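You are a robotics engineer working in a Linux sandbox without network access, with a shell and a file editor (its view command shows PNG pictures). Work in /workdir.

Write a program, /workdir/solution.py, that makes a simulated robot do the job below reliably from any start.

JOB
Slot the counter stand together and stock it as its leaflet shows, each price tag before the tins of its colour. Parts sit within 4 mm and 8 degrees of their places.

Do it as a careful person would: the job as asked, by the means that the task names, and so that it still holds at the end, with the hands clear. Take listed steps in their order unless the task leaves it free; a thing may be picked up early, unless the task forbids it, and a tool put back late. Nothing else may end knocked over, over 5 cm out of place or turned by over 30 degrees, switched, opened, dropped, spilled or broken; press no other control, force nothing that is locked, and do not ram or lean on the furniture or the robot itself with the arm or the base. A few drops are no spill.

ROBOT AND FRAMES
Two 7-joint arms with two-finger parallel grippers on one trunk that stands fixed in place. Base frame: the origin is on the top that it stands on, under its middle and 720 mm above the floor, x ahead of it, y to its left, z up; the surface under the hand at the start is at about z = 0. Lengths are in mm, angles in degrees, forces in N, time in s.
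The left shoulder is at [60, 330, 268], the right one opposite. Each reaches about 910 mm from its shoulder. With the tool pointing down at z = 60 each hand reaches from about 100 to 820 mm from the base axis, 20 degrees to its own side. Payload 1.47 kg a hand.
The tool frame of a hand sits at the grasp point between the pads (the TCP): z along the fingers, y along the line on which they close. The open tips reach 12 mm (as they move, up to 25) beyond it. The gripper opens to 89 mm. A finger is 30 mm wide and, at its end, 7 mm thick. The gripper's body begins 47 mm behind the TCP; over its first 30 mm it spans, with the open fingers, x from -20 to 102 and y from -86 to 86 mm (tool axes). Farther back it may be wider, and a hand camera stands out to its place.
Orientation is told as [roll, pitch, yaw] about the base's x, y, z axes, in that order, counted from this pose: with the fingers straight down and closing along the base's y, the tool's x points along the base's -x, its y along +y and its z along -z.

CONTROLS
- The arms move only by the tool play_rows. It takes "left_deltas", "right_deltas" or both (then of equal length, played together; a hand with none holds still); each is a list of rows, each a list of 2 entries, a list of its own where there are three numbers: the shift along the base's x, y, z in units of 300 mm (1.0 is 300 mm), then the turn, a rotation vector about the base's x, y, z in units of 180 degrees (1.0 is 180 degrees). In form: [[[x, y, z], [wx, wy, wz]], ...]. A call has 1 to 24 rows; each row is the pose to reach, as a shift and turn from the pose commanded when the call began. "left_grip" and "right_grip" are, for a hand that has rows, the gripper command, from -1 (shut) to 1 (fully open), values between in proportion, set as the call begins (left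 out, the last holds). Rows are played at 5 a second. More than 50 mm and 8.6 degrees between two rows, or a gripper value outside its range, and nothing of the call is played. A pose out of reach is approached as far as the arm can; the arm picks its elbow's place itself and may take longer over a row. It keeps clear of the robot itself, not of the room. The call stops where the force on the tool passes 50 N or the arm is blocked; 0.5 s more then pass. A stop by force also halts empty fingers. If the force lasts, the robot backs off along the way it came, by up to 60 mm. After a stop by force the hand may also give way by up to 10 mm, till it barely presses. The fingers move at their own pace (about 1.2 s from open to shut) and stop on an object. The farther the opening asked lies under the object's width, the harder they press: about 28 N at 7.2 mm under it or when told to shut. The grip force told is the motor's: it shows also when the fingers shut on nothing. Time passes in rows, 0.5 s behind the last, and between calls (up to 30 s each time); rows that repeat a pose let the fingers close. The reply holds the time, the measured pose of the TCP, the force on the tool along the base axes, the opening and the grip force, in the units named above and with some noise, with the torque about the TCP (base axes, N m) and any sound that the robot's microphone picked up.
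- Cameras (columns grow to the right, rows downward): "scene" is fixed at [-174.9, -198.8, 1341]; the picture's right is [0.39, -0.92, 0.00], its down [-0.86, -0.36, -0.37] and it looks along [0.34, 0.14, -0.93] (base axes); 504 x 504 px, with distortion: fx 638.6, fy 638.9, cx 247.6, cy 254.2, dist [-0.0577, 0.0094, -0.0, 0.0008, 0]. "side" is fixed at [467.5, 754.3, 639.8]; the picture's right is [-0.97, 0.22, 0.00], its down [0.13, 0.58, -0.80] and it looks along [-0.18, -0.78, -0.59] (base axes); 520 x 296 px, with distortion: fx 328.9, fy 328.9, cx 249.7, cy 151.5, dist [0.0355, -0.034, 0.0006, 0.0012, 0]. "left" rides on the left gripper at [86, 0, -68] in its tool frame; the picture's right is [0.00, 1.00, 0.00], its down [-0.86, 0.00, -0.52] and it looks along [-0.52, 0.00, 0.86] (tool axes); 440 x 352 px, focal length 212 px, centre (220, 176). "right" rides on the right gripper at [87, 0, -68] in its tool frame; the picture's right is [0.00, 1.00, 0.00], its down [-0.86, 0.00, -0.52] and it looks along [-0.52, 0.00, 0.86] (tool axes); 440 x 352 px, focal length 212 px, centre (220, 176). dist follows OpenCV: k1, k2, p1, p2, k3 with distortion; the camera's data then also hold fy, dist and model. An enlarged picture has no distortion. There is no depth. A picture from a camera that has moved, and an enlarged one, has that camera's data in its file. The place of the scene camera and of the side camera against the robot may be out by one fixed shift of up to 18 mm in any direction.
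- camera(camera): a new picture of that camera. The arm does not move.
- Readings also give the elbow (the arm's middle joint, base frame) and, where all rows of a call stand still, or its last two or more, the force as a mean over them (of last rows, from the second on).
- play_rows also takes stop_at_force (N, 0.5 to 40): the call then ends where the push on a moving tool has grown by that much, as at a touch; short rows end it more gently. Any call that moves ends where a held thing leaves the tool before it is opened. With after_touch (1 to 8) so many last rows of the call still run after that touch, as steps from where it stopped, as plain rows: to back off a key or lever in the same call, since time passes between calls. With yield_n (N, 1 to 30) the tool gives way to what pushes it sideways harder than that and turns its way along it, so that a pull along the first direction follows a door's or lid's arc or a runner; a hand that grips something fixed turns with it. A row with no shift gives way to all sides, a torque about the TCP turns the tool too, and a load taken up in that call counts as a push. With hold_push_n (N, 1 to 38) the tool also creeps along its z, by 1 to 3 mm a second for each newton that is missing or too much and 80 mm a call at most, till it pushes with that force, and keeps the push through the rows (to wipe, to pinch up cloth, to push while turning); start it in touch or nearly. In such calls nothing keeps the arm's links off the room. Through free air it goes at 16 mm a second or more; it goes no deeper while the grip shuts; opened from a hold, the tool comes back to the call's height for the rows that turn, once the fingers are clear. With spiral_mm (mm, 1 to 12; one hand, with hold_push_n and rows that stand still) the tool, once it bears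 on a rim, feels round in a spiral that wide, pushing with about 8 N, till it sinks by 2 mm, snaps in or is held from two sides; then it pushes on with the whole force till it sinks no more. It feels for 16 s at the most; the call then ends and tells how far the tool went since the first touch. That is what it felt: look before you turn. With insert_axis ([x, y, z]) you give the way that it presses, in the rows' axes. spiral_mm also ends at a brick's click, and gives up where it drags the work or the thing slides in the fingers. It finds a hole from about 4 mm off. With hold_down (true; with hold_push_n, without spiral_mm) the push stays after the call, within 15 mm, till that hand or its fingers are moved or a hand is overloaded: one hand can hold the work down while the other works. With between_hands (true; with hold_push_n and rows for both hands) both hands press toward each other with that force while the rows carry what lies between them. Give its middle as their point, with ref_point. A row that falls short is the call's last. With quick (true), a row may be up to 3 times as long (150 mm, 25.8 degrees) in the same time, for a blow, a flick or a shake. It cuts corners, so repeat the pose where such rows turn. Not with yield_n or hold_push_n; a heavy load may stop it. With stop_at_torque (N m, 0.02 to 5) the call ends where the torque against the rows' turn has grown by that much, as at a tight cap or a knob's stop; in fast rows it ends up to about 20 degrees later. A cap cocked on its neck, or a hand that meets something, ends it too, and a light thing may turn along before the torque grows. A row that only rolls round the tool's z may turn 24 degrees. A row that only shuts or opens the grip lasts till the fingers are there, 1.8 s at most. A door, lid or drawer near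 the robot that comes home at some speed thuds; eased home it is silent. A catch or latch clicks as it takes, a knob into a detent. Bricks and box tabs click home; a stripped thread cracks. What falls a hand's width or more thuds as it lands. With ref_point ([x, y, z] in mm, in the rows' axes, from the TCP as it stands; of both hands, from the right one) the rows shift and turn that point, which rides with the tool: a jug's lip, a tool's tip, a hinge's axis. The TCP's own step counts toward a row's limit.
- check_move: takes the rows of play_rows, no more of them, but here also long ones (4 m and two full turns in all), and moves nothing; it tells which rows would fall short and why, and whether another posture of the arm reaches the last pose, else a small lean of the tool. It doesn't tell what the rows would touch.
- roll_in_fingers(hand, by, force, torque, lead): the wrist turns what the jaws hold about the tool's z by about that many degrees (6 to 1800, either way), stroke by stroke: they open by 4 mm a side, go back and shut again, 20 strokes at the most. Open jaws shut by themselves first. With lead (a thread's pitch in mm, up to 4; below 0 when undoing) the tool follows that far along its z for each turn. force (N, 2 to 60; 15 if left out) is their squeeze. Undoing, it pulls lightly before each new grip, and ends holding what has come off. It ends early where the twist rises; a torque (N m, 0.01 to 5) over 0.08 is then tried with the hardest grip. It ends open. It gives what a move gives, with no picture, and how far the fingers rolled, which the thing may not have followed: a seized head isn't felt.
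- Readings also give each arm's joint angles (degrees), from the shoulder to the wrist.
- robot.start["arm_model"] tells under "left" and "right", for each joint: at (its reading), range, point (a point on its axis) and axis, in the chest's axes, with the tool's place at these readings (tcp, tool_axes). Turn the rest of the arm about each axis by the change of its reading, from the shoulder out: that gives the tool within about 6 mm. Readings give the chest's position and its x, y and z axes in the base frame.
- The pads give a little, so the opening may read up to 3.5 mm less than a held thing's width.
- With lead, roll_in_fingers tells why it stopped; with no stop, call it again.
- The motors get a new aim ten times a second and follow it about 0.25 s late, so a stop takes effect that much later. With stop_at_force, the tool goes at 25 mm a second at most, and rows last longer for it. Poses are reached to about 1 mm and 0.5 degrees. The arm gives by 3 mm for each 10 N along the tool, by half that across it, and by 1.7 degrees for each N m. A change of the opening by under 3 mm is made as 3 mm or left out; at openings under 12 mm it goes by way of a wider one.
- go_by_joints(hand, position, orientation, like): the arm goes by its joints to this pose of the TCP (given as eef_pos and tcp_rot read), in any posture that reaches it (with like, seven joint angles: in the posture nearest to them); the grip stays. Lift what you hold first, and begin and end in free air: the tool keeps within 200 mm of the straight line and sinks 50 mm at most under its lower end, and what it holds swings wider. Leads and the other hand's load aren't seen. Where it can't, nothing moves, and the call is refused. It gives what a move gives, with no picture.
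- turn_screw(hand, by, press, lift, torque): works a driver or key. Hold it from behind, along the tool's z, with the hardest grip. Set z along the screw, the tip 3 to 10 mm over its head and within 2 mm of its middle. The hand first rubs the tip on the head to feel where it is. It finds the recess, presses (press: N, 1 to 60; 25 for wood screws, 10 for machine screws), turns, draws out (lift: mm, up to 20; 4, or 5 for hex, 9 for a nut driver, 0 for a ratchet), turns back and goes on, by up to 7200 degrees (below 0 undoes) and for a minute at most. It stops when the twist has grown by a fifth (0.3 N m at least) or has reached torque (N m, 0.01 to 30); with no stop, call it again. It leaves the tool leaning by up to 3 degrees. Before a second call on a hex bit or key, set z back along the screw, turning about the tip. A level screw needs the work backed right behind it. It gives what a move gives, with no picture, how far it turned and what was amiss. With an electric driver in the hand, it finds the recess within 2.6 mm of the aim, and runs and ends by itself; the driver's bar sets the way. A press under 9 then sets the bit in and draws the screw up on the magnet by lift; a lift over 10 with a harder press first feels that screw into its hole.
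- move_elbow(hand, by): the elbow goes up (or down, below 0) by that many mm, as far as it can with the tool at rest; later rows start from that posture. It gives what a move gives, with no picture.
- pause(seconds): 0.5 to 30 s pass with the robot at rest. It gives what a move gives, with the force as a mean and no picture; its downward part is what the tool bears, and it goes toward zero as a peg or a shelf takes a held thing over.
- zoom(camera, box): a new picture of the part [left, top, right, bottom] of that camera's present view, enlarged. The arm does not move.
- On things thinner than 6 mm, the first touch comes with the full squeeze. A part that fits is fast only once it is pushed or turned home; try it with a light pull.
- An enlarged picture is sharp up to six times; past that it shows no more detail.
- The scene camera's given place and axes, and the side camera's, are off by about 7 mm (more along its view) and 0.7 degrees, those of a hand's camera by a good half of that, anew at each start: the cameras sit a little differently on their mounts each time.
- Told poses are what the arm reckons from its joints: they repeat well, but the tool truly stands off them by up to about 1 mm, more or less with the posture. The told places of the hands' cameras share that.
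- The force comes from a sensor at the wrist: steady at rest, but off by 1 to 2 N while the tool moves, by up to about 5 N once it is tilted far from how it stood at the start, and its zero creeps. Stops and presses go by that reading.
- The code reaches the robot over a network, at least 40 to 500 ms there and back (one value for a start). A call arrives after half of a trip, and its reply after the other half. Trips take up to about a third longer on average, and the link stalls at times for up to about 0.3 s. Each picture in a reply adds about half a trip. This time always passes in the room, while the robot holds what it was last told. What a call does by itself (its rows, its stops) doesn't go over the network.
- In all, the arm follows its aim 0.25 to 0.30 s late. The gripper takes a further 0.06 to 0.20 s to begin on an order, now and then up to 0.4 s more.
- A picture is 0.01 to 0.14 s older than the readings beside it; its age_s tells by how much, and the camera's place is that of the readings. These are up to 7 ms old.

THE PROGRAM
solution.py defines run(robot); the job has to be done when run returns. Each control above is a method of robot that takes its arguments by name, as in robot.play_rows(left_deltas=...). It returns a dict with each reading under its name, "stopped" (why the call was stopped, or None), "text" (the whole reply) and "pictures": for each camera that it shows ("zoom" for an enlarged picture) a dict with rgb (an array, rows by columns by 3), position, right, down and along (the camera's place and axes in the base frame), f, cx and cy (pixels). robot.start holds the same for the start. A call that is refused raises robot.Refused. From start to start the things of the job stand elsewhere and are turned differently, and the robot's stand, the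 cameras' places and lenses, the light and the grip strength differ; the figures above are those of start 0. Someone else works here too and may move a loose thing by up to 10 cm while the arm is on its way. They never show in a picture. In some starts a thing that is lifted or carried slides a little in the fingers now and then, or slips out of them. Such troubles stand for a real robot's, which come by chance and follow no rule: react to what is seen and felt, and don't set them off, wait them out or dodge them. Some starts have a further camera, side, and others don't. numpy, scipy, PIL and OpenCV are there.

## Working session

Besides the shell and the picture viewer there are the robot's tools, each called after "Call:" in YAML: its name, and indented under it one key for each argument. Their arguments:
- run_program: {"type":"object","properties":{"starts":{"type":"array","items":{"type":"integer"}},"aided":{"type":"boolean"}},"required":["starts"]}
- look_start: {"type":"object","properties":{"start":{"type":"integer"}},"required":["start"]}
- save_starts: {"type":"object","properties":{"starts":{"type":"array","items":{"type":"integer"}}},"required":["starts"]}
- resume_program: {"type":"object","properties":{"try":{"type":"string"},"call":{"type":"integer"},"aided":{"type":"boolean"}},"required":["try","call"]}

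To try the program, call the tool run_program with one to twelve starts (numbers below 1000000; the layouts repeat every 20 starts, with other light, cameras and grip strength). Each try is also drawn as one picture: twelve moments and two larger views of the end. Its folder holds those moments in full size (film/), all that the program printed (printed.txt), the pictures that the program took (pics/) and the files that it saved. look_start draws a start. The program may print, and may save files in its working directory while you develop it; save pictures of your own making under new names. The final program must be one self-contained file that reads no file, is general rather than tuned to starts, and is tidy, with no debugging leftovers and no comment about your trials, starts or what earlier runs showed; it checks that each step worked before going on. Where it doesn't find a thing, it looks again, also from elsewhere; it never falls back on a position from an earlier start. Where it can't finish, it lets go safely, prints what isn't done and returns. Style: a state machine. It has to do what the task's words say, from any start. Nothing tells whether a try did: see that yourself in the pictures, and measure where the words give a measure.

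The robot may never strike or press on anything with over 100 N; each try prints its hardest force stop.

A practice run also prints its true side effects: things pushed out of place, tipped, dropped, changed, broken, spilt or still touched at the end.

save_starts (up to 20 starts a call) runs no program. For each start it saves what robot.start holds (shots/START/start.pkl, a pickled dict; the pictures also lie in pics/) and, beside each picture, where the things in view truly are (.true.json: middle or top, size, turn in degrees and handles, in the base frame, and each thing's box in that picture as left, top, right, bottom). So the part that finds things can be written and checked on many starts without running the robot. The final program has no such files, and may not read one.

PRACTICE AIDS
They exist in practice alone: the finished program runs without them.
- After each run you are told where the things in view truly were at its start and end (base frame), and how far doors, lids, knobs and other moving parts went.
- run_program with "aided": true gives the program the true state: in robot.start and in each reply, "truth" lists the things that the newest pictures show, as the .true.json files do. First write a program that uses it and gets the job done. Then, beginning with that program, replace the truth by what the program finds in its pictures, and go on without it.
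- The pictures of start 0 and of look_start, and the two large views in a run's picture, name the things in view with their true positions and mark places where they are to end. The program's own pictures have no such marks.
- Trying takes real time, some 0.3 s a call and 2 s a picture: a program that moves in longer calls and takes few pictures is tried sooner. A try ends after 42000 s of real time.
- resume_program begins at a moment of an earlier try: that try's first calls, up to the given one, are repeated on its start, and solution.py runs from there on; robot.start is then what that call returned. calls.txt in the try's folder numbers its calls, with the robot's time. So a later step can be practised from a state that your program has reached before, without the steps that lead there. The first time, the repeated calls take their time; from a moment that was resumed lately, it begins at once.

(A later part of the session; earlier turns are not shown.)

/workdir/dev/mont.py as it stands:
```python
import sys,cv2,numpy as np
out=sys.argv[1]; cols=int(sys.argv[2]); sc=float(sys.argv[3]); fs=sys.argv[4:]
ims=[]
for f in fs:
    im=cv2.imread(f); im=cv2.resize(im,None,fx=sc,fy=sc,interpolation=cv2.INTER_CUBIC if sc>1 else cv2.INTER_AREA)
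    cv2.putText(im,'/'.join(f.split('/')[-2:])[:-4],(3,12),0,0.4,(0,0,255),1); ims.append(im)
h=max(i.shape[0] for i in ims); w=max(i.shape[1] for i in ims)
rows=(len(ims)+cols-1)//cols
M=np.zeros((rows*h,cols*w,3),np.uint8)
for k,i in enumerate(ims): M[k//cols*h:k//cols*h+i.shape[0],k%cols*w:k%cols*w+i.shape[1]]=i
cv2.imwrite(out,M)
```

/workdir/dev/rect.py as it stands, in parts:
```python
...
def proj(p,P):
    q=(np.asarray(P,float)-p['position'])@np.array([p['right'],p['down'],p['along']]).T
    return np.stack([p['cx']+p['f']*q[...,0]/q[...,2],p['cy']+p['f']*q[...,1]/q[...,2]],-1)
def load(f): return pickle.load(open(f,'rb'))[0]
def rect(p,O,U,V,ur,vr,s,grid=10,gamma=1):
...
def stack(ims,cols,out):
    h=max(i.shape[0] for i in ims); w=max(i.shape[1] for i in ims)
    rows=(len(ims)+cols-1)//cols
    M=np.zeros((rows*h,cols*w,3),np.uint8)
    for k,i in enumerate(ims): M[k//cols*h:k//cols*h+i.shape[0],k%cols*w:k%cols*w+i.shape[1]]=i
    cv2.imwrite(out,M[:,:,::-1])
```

Call:
run_program:
  starts: [0]
  aided: true

```text
start 0: the program ran to its end; ended at 44 s after 29 calls; force stops 0; side effects: none; picture: runs/006_start0/film.png
truly, at the start (base frame, mm): stand foot middle [317.0, -1.0, 27.0], turned -88.0 degrees; sloping side board middle [318.0, 286.0, 65.0], turned -89.0 degrees; sloping side board middle [362.0, 287.0, 65.0], turned -89.0 degrees; low front board middle [230.0, 285.0, 28.0], turned -89.0 degrees; middle board middle [274.0, 286.0, 32.0], turned -89.0 degrees; header board middle [406.0, 288.0, 86.0], turned -89.0 degrees; strawberry price tag middle [216.0, -348.0, 26.0], turned -91.0 degrees; strawberry wafer tin middle [284.0, -273.0, 52.0], turned -91.0 degrees; strawberry wafer tin middle [358.0,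 -350.0, 52.0], turned -91.0 degrees; pandan price tag middle [218.0, -196.0, 26.0], turned -91.0 degrees; pandan wafer tin middle [283.0, -349.0, 52.0], turned -91.0 degrees; pandan wafer tin middle [360.0, -198.0, 52.0], turned -91.0 degrees; vanilla price tag middle [217.0, -272.0, 26.0], turned -91.0 degrees; vanilla wafer tin middle [285.0, -197.0, 52.0], turned -91.0 degrees; vanilla wafer tin middle [359.0, -274.0, 52.0], turned -91.0 degrees; strawberry wafer multipack middle [501.0, -406.0, 257.0], turned 87.0 degrees
truly, at the end (base frame, mm): stand foot middle [317.0, -1.0, 27.0], turned -88.0 degrees; sloping side board middle [318.0, 286.0, 65.0], turned -89.0 degrees; sloping side board middle [362.0, 287.0, 65.0], turned -89.0 degrees; low front board middle [230.0, 285.0, 28.0], turned -89.0 degrees; middle board middle [274.0, 286.0, 32.0], turned -89.0 degrees; header board middle [406.0, 288.0, 86.0], turned -89.0 degrees; strawberry price tag middle [216.0, -348.0, 26.0], turned -91.0 degrees; strawberry wafer tin middle [284.0, -273.0, 52.0], turned -91.0 degrees; strawberry wafer tin middle [358.0, -350.0, 52.0], turned -91.0 degrees; pandan price tag middle [218.0, -196.0, 26.0], turned -91.0 degrees; pandan wafer tin middle [283.0, -349.0, 52.0], turned -91.0 degrees; pandan wafer tin middle [360.0, -198.0, 52.0], turned -91.0 degrees; vanilla price tag middle [217.0, -272.0, 26.0], turned -91.0 degrees; vanilla wafer tin middle [285.0, -197.0, 52.0], turned -91.0 degrees; vanilla wafer tin middle [359.0, -274.0, 52.0], turned -91.0 degrees; strawberry wafer multipack middle [501.0, -406.0, 257.0], turned 87.0 degrees
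truly, parts that move: left full carton flap turns from 0 (shut) to 190 (open) degrees: 243 at the start, 243 to 243 on the way, 243 at the end
'tilt': 0, 'foot_top_z': [213.0, 301.0]}], 'pictures': {}}
{'stopped': None, 'text': 'every row is in reach', 'every row is in reach': '', 'truth': [{'name': 'stand foot', 'centre': [317.0, -1.0, 27.0], 'size': [250.0, 176.0, 53.0], 'yaw': -88.0, 'tilt': 0, 'foot_top_z': [0.0, 53.0]}, {'name': 'sloping side board', 'centre': [318.0, 286.0, 65.0], 'size': [160.0, 5.0, 114.0], 'yaw': -89.0, 'tilt': 0, 'foot_top_z': [8.0, 122.0]}, {'name': 'sloping side board', 'centre': [362.0, 287.0, 65.0], 'size': [160.0, 5.0, 114.0], 'yaw': -89.0, 'tilt': 0, 'foot_top_z': [8.0, 122.0]}, {'name': 'low front board', 'centre': [230.0, 285.0, 28.0], 'size': [250.0, 5.0, 40.0], 'yaw': -89.0, 'tilt': 0, 'foot_top_z': [8.0, 48.0]}, {'name': 'middle board', 'centre': [274.0, 286.0, 32.0], 'size': [250.0, 5.0, 47.0], 'yaw': -89.0, 'tilt': 0, 'foot_top_z': [8.0, 55.0]}, {'name': 'header board', 'centre': [406.0, 288.0, 86.0], 'size': [250.0, 5.0, 155.0], 'yaw': -89.0, 'tilt': 0, 'foot_top_z': [8.0, 163.0]}, {'name': 'strawberry price tag', 'centre': [216.0, -348.0, 26.0], 'size': [44.0, 10.0, 27.0], 'yaw': -91.0, 'tilt': 0, 'foot_top_z': [12.0, 39.0]}, {'name': 'strawberry wafer tin', 'centre': [284.0, -273.0, 52.0], 'size': [45.0, 45.0, 95.0], 'yaw': -91.0, 'tilt': 0, 'foot_top_z': [4.0, 99.0]}, {'name': 'strawberry wafer tin', 'centre': [358.0, -350.0, 52.0], 'size': [45.0, 45.0, 95.0], 'yaw': -91.0, 'tilt': 0, 'foot_top_z': [4.0, 99.0]}, {'name': 'pandan price tag', 'centre': [218.0, -196.0, 26.0], 'size': [44.0, 10.0, 27.0], 'yaw': -91.0, 'tilt': 0, 'foot_top_z': [12.0, 39.0]}, {'name': 'pandan wafer tin', 'centre': [283.0, -349.0, 52.0], 'size': [45.0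, 45.0, 95.0], 'yaw': -91.0, 'tilt': 0, 'foot_top_z': [4.0, 99.0]}, {'name': 'pandan wafer tin', 'centre': [360.0, -198.0, 52.0], 'size': [45.0, 45.0, 95.0], 'yaw': -91.0, 'tilt': 0, 'foot_top_z': [4.0, 99.0]}, {'name': 'vanilla price tag', 'centre': [217.0, -272.0, 26.0], 'size': [44.0, 10.0, 27.0], 'yaw': -91.0, 'tilt': 0, 'foot_top_z': [12.0, 39.0]}, {'name': 'vanilla wafer tin', 'centre': [285.0, -197.0, 52.0], 'size': [45.0, 45.0, 95.0], 'yaw': -91.0, 'tilt': 0, 'foot_top_z': [4.0, 99.0]}, {'name': 'vanilla wafer tin', 'centre': [359.0, -274.0, 52.0], 'size': [45.0, 45.0, 95.0], 'yaw': -91.0, 'tilt': 0, 'foot_top_z': [4.0, 99.0]}, {'name': 'strawberry wafer multipack', 'centre': [501.0, -406.0, 257.0], 'size': [187.0, 65.0, 88.0], 'yaw': 87.0, 'tilt': 0, 'foot_top_z': [213.0, 301.0]}], 'pictures': {}}
real 0.6923463344573975
```

```bash
cd /workdir; python3 dev/mont.py my/m2.png 4 0.95 $(ls runs/006_start0/e_[lr]*.png | sort) runs/006_start0/e_side.png
```

```text
(no output)
```

View /workdir/my/m2.png

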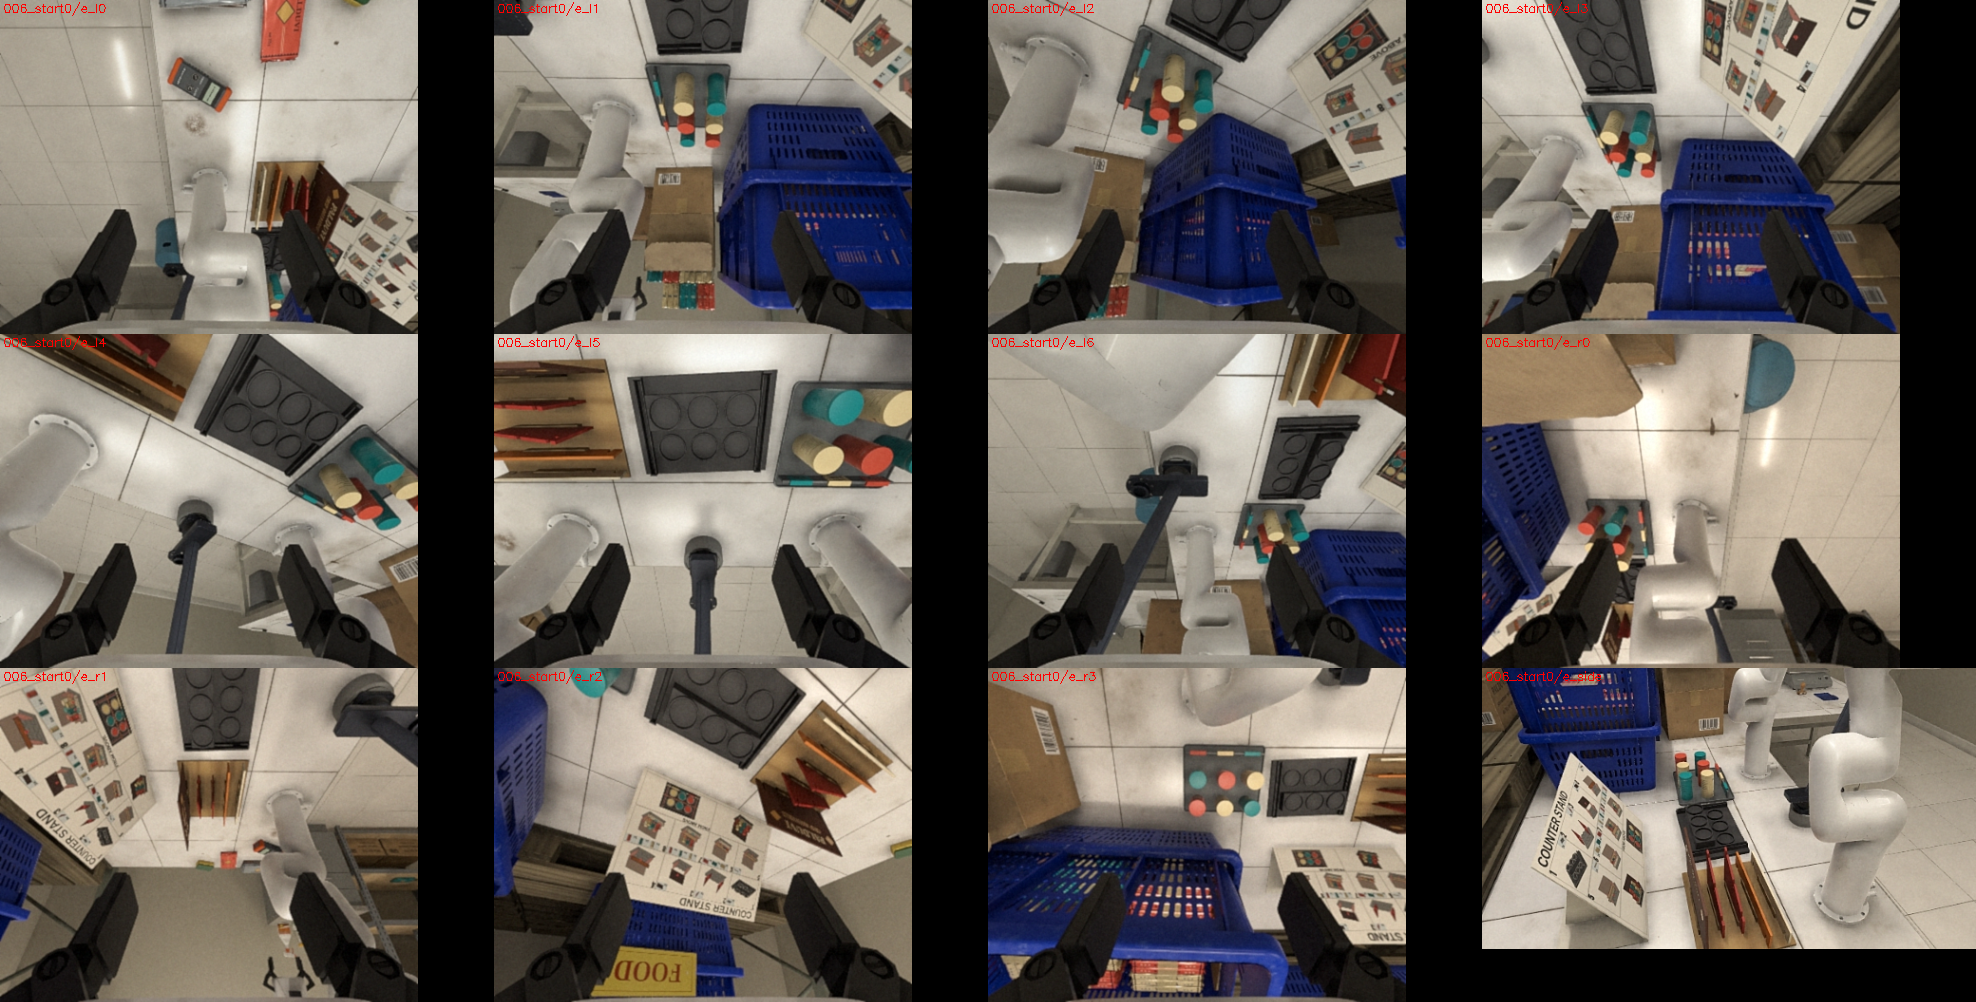

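```bash
cd /workdir; cut -c1-700 runs/006_start0/printed.txt | head -30; cat >> dev/rect.py <<'EOF'
def ray(p,uv):
    d=np.array([(uv[0]-p['cx'])/p['f'],(uv[1]-p['cy'])/p['f'],1])@np.array([p['right'],p['down'],p['along']]); return np.array(p['position']),d/np.linalg.norm(d)
def tri(obs):
    A=np.zeros((3,3)); b=np.zeros(3); rs=[ray(*o) for o in obs]
    for c,d in rs: M=np.eye(3)-np.outer(d,d); A+=M; b+=M@c
    P=np.linalg.solve(A,b); return P.round(1),[round(float(np.linalg.norm(np.cross(P-c,d))),1) for c,d in rs]
def onz(p,uv,z):
    c,d=ray(p,uv); return (c+d*(z-c[2])/d[2]).round(1)
def drawbox(im,p,lo,hi,s=1,col=(0,255,0)):
    import itertools
    C=np.array(list(itertools.product(*zip(lo,hi))),float)
    for i in range(8):
        for j in range(i):
            if (C[i]!=C[j]).sum()==1:
                P=np.linspace(C[i],C[j],60); P=P[(P-p['position'])@p['along']>20]
                if len(P)>1: cv2.polylines(im,[(proj(p,P)*s).astype(np.int32)],False,col,1)
EOF
cat > /tmp/a.py <<'EOF'
import sys; sys.path.insert(0,'dev')
from rect import *
d='runs/006_start0/'
names=['l0','l1','l2','l3','l4','l5','l6','r0','r1','r2','r3','side']
def o(u,v):
    k=int(v//334)*4+int(u//494); return load(d+f'e_{names[k]}.pkl'),((u%494)/.95,(v%334)/.95)
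print('lower rim corner',tri([o(745,184),o(1220,180),o(1668,200),o(1240,862)]))
print('upper rim corner',tri([o(755,298),o(1228,298),o(1280,950)]))
print('bottom',onz(*o(752,105),0),onz(*o(1219,114),0),onz(*o(1684,140),0))
print('flap',tri([o(648,245),o(1641,395)]),tri([o(712,245),o(1575,420)]))
print('carton',onz(*o(656,168),0),onz(*o(713,168),0),onz(*o(1058,703),0),onz(*o(1080,808),0))
print('bracket',tri([o(1207,486),o(1338,715),o(702,552),o(207,521)]))
print('leaflet top',tri([o(610,890),o(1576,753)]),tri([o(755,921),o(1530,873),o(78,873)]),onz(*o(643,768),0),onz(*o(133,690),0),onz(*o(157,812),0),onz(*o(1648,940),0))
ims=[]
for n in ['l1','l2','l3','l6','r0','r3','l4','r1','r2']:
    p=load(d+f'e_{n}.pkl'); im=cv2.resize(p['rgb'],None,fx=1.4,fy=1.4)
    drawbox(im,p,(418,-850,185),(850,-235,215),1.4); drawbox(im,p,(418,-850,390),(850,-235,420),1.4)
    drawbox(im,p,(-90,-25,0),(70,25,140),1.4,(255,0,0));drawbox(im,p,(-45,-20,140),(5,20,900),1.4,(255,0,0))
    drawbox(im,p,(170,-1000,0),(420,-640,420),1.4,(255,255,0))
    ims.append(im)
stack(ims,3,'my/m.png')
EOF
python3 /tmp/a.py
```

```text
real 3.218437671661377
right [60, -630, 480] [0, 0, 90] [60.4, -630.0, 479.8] [0.0, 0.0, 90.0] [-86.5, -26.2, -2.1, 99.5, -1.0, 106.6, 1.3] None 7.7
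left [60, 630, 480] [0, 0, -90] [59.6, 630.0, 479.5] [0.3, -0.1, -90.1] [-86.4, -26.1, -2.4, 99.4, -0.8, 106.7, 1.1] None 10.6
real 5.758976459503174
real 2.057074546813965
left [330, 50, 400] [0, -35, -90] [329.5, 49.7, 399.5] [0.0, -35.0, -89.8] [34.1, -33.8, -2.8, 129.4, 30.2, 67.4, 114.2] None 14.4
left [230, 0, 400] [0, -35, -60] [229.9, -0.4, 399.2] [0.3, -34.9, -60.2] [9.3, -60.2, 31.1, 138.0, 44.9, 67.2, 147.1] None 16.0
left [500, 50, 450] [0, -20, -90] [500.1, 50.0, 449.5] [0.0, -20.1, -90.2] [17.1, 4.3, 7.4, 79.5, 17.7, 87.8, 114.9] None 18.3
left [300, 130, 330] [0, -15, -150] [299.5, 130.1, 329.7] [0.2, -15.2, -150.0] [40.5, -27.4, -8.4, 125.9, 9.8, 88.2, 62.3] None 20.4
left [300, 0, 330] [0, 0, 180] [299.7, -1.0, 330.6] [-0.2, 0.2, 179.7] [61.3, -13.7, -6.2, 114.4, -1.7, 79.3, 55.3] None 21.8
left [50, 200, 400] [0, -15, -90] [49.7, 199.9, 399.5] [-0.2, -14.9, -89.8] [45.1, -79.4, 6.9, 136.6, 18.3, 110.6, 145.5] None 24.4
left [60, 630, 480] [0, 0, -90] [59.6, 630.6, 479.7] [0.1, 0.2, -90.2] [-86.4, -26.2, -2.3, 99.5, -1.0, 106.5, 1.0] None 28.3
right [330, -100, 480] [0, -25, 90] [329.9, -99.5, 480.2] [-0.2, -25.1, 90.3] [-43.9, -43.0, 33.7, 104.6, 51.0, 112.8, 91.4] None 31.1
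right [300, -50, 400] [0, -20, 30] [299.8, -49.6, 400.1] [0.0, -20.1, 30.2] [72.2, -36.2, -12.0, 125.8, -18.1, 72.9, -146.0] None 36.6
right [300, -350, 560] [0, 10, 0] [299.7, -350.0, 560.3] [0.0, 10.2, 0.1] [-77.3, -27.8, 38.4, 72.3, 14.4, 136.8, 146.5] None 43.2
{'stopped': None, 'text': "right hand would fall short: row 2, 3 (row 2: the arm would meet the robot's body; short by 21.0 mm and 0.0 degrees; no clear posture reaches the last pose from here)", 'right hand would fall short': "row 2, 3 (row 2: the arm would meet the robot's body; short by 21.0 mm and 0.0 degrees; no clear posture reaches the last pose from here)", 'truth': [{'name': 'stand foot', 'centre': [317.0, -1.0, 27.0], 'size': [250.0, 176.0, 53.0], 'yaw': -88.0, 'tilt': 0, 'foot_top_z': [0.0, 53.0]}, {'name': 'sloping side board', 'centre': [318.0, 286.0, 65.0], 'size': [160.0, 5.0, 114.0], 'yaw': -89.0, 'tilt': 0, 'foot_top_z': [8.0, 122.0]}, {'name': 'sloping side board', 'centre'
{'stopped': None, 'text': 'every row is in reach', 'every row is in reach': '', 'truth': [{'name': 'stand foot', 'centre': [317.0, -1.0, 27.0], 'size': [250.0, 176.0, 53.0], 'yaw': -88.0, 'tilt': 0, 'foot_top_z': [0.0, 53.0]}, {'name': 'sloping side board', 'centre': [318.0, 286.0, 65.0], 'size': [160.0, 5.0, 114.0], 'yaw': -89.0, 'tilt': 0, 'foot_top_z': [8.0, 122.0]}, {'name': 'sloping side board', 'centre': [362.0, 287.0, 65.0], 'size': [160.0, 5.0, 114.0], 'yaw': -89.0, 'tilt': 0, 'foot_top_z': [8.0, 122.0]}, {'name': 'low front board', 'centre': [230.0, 285.0, 28.0], 'size': [250.0, 5.0, 40.0], 'yaw': -89.0, 'tilt': 0, 'foot_top_z': [8.0, 48.0]}, {'name': 'middle board', 'centre': [274.
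real 0.6923463344573975
lower rim corner (array([ 436.3, -258.2,  251.8]), [15.7, 7.9, 9.6, 3.3])
upper rim corner (array([ 430.1, -252.9,  473. ]), [8.9, 8.2, 3.7])
bottom [ 474.2 -306.9    0. ] [ 487.5 -308.6    0. ] [ 476.  -304.9    0. ]
flap (array([ 106.9, -705.2,  362.2]), [5.2, 5.2]) (array([ 286.4, -669.8,  321.6]), [91.0, 91.0])
carton [  96.7 -767.2    0. ] [ 382.1 -766.1    0. ] [  88.3 -728.5    0. ] [ 379.2 -728.6    0. ]
bracket (array([93.5, -0.8, 97.1]), [22.8, 40.6, 8.8, 14.9])
leaflet top (array([665.4, -71.2, 263.2]), [8.7, 8.7]) (array([693.7, 347.8, 261.9]), [15.0, 6.2, 20.1]) [525.3 -88.1   0. ] [497.  -15.2   0. ] [531.2 392.6   0. ] [534.5 341.3   0. ]
```

View /workdir/my/m.png

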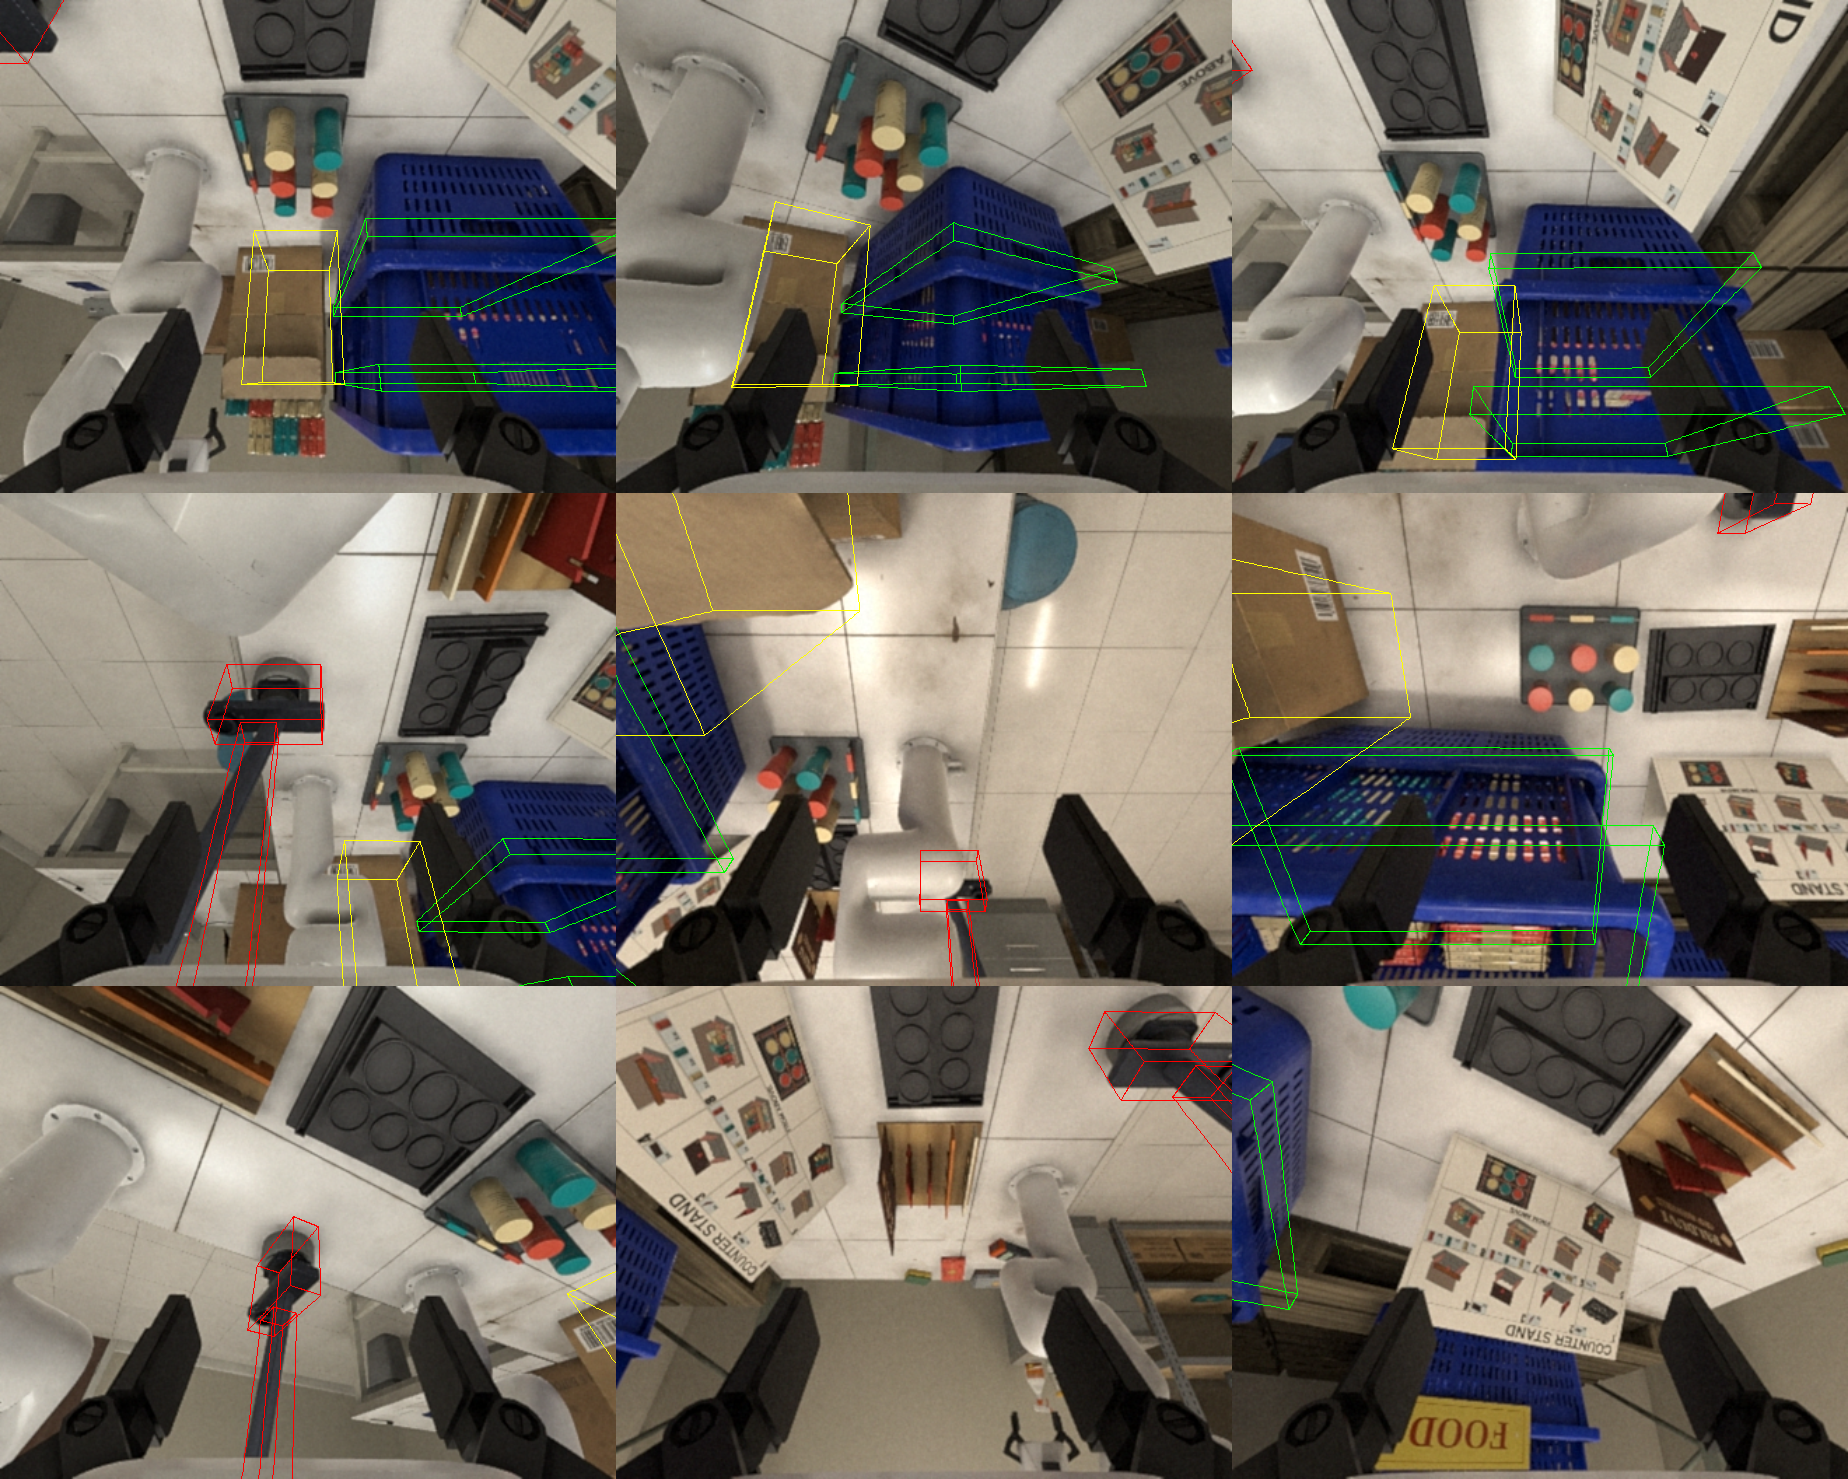

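```bash
cd /workdir; cat > /tmp/a.py <<'EOF'
import sys; sys.path.insert(0,'dev')
from rect import *
d='runs/003_start0/'
ims=[]
for n in ['A_fl','B_fl','A_fr','B_fr','C_fr','C_br','D_bl','D_br']:
    p=load(d+n+'.pkl'); im=(255*(p['rgb']/255.)**.5).astype(np.uint8)
    x0={'A_fl':80,'B_fl':90,'A_fr':130,'B_fr':120,'C_fr':90,'C_br':170,'D_bl':170,'D_br':80}[n]
    im=cv2.resize(im[60:300,x0:x0+220],None,fx=2.2,fy=2.2,interpolation=cv2.INTER_CUBIC); ims.append(im)
print(im.shape)
stack(ims,4,'my/m.png')
EOF
python3 /tmp/a.py
```

```text
(528, 484, 3)
```

View /workdir/my/m.png

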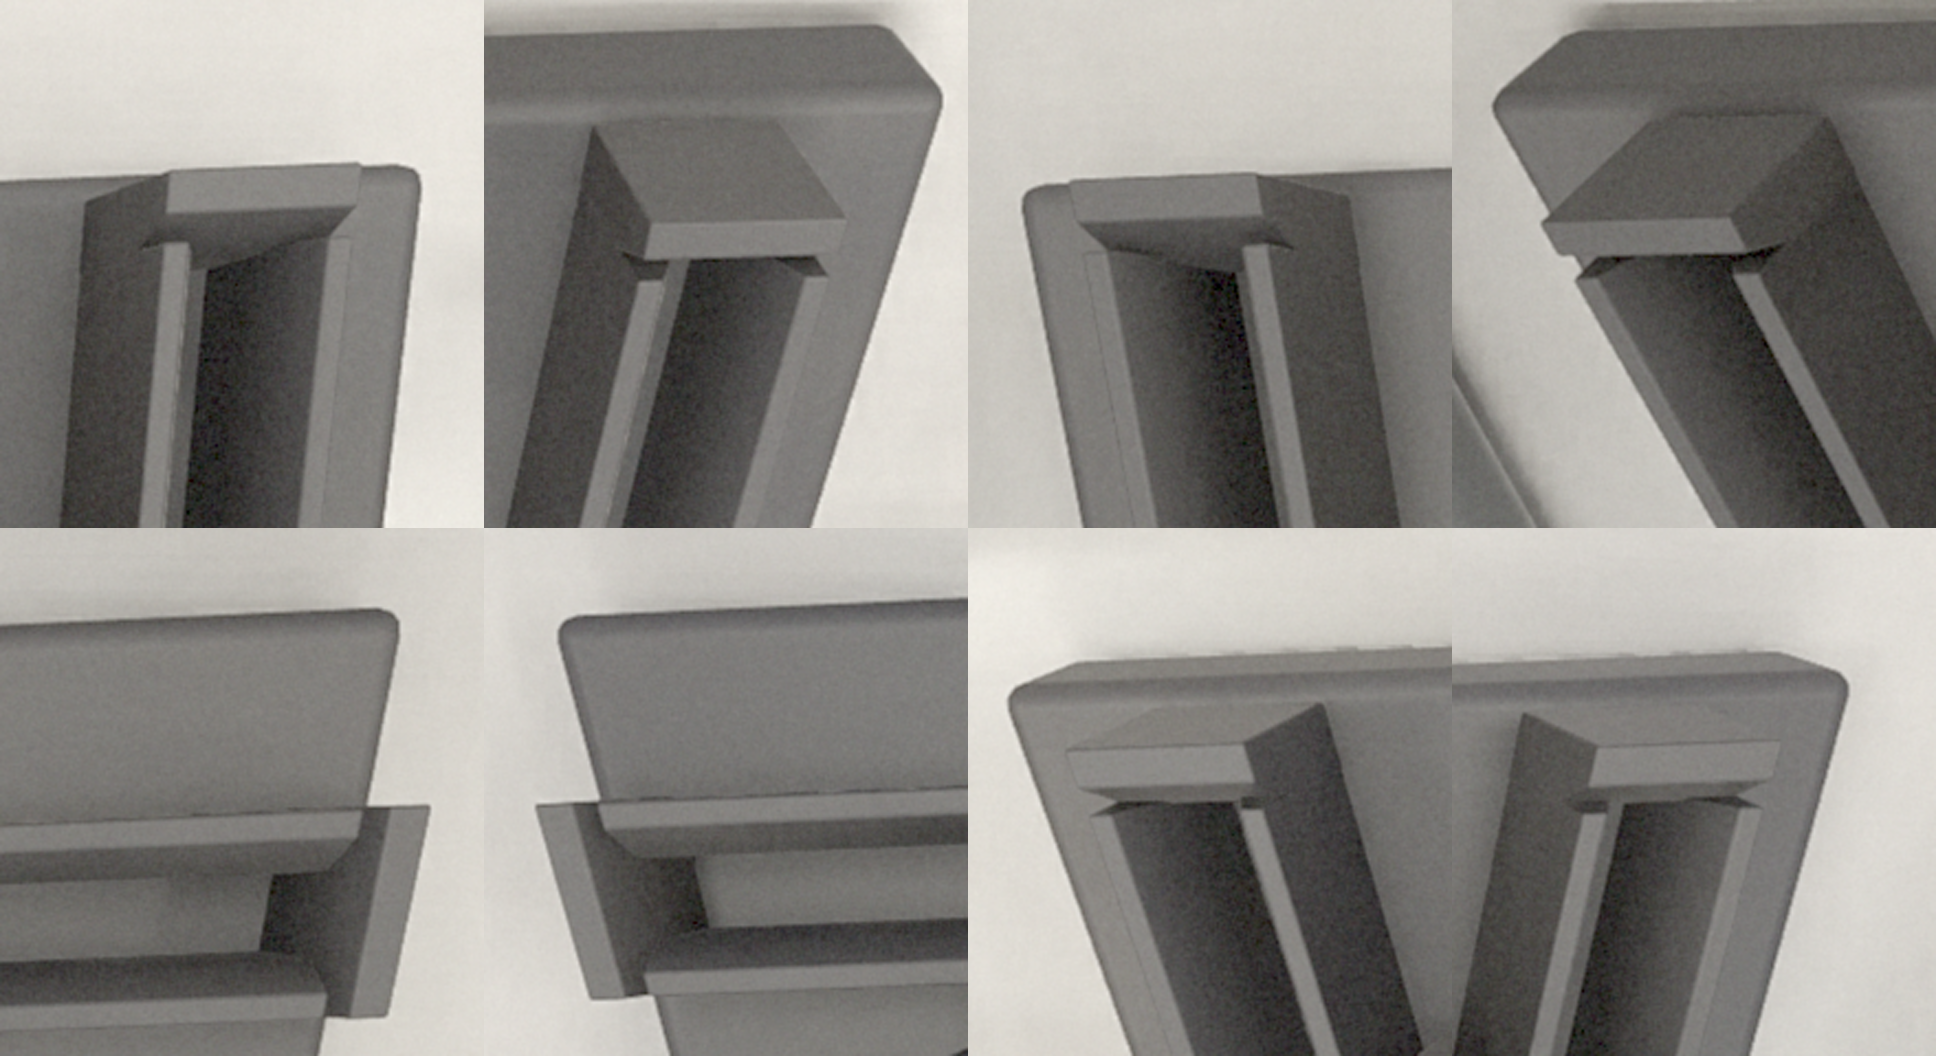

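```bash
cd /workdir; cat > /tmp/a.py <<'EOF'
import sys; sys.path.insert(0,'dev')
from rect import *
from scipy.optimize import least_squares
from scipy.spatial.transform import Rotation as Rot
d='runs/003_start0/'
names=['A_fl','B_fl','A_fr','B_fr','C_fr','C_br','D_bl','D_br']
X0={'A_fl':80,'B_fl':90,'A_fr':130,'B_fr':120,'C_fr':90,'C_br':170,'D_bl':170,'D_br':80}
def o(u,v):
    n=names[int(v//528)*4+int(u//484)]; return load(d+n+'.pkl'),np.array(((u%484+.5)/2.2+X0[n],(v%528+.5)/2.2+60))
# params: xi xo yo yt zt zp yi wt
obs=[(o(171,172),'-xi,-yo,zt'),(o(360,163),'-xo,-yo,zt'),(o(166,213),'-xi,-yt,zt'),(o(356,205),'-xo,-yt,zt'),(o(85,204),'-xi,-yo,zp'),(o(163,243),'-xi,-yi,zt'),(o(191,242),'-xi-wt,-yi,zt'),(o(143,246),'-xi,-yi,zc'),
(o(651,222),'-xi,-yo,zt'),(o(846,217),'-xo,-yo,zt'),(o(594,126),'-xi,-yo,zp'),(o(643,260),'-xi,-yt,zt'),(o(637,281),'-xi,-yi,zt'),(o(664,280),'-xi-wt,-yi,zt'),(o(828,276),'-xo,-yi,zt'),(o(622,252),'-xi,-yi,zc'),
(o(1256,174),'xi,-yo,zt'),(o(1070,181),'xo,-yo,zt'),(o(1349,197),'xi,-yo,zp'),(o(1264,215),'xi,-yt,zt'),(o(1293,247),'xi,-yi,zc'),
(o(1729,216),'xi,-yo,zt'),(o(1541,221),'xo,-yo,zt'),(o(1829,116),'xi,-yo,zp'),(o(1576,279),'xo,-yi,zt'),(o(1785,245),'xi,-yi,zc'),
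(o(429,805),'xo,-yo,zt'),(o(386,1016),'xi,-yo,zt'),(o(536,804),'xo,yo,zt'),(o(592,999),'xi,yo,zt'),(o(259,951),'xg,-yi,zp'),(o(709,928),'xg,yi,zp'),
(o(1245,743),'-xi,yo,zt'),(o(1067,749),'-xo,yo,zt'),(o(1323,703),'-xi,yo,zp'),(o(1597,746),'xi,yo,zt'),(o(1779,741),'xo,yo,zt'),(o(1524,712),'xi,yo,zp')]
keys='xi xo yo yt zt zp yi wt zc xg'.split()
def cam(p,x):
    M=np.array([p['right'],p['down'],p['along']]); q=dict(p); q['position']=p['position']+x[3:6]@M
    q['right'],q['down'],q['along']=Rot.from_rotvec(x[6:9],degrees=True).as_matrix()@M; return q
def W(x,P): return np.array(P)@Rot.from_euler('z',x[2],degrees=True).as_matrix().T+[x[0],x[1],0]
def f(x):
    v=dict(zip(keys,x[9:])); return np.r_[np.concatenate([proj(cam(p,x),W(x,eval(e,v)))-uv for (p,uv),e in obs]),x[3:6]/3,x[6:9]/.3]
r=least_squares(f,[317,-1,-88,0,0,0,0,0,0,98,112,86,83,25,8,81,2,21,102]); print(r.x[:9].round(2),dict(zip(keys,r.x[9:].round(2))),r.fun.std())
x=r.x
ims=[]
for n,z in (('A_all',53),('D_all',53),('C_all',53),('A_all',18),('B_all',18),('C_all',18),('B_all',10),('C_all',45),('D_all',45)):
    p=cam(load(d+n+'.pkl'),x); O=W(x,[0,0,z]); ims.append(rect(p,O,W(x,[1,0,z])-O,W(x,[0,1,z])-O,(-40,130),(-20,90) if z>30 else (-95,15),4,gamma=.5))
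stack(ims,3,'my/m.png')
EOF
python3 /tmp/a.py
```

```text
[ 3.1693e+02 -3.3000e-01 -8.7380e+01  6.0000e-02 -3.5300e+00 -6.6300e+00
 -3.7000e-01 -0.0000e+00  6.4000e-01] {'xi': np.float64(97.12), 'xo': np.float64(110.69), 'yo': np.float64(84.94), 'yt': np.float64(82.07), 'zt': np.float64(24.82), 'zp': np.float64(11.31), 'yi': np.float64(80.11), 'wt': np.float64(1.91), 'zc': np.float64(21.38), 'xg': np.float64(100.86)} 0.6477511583364218
```

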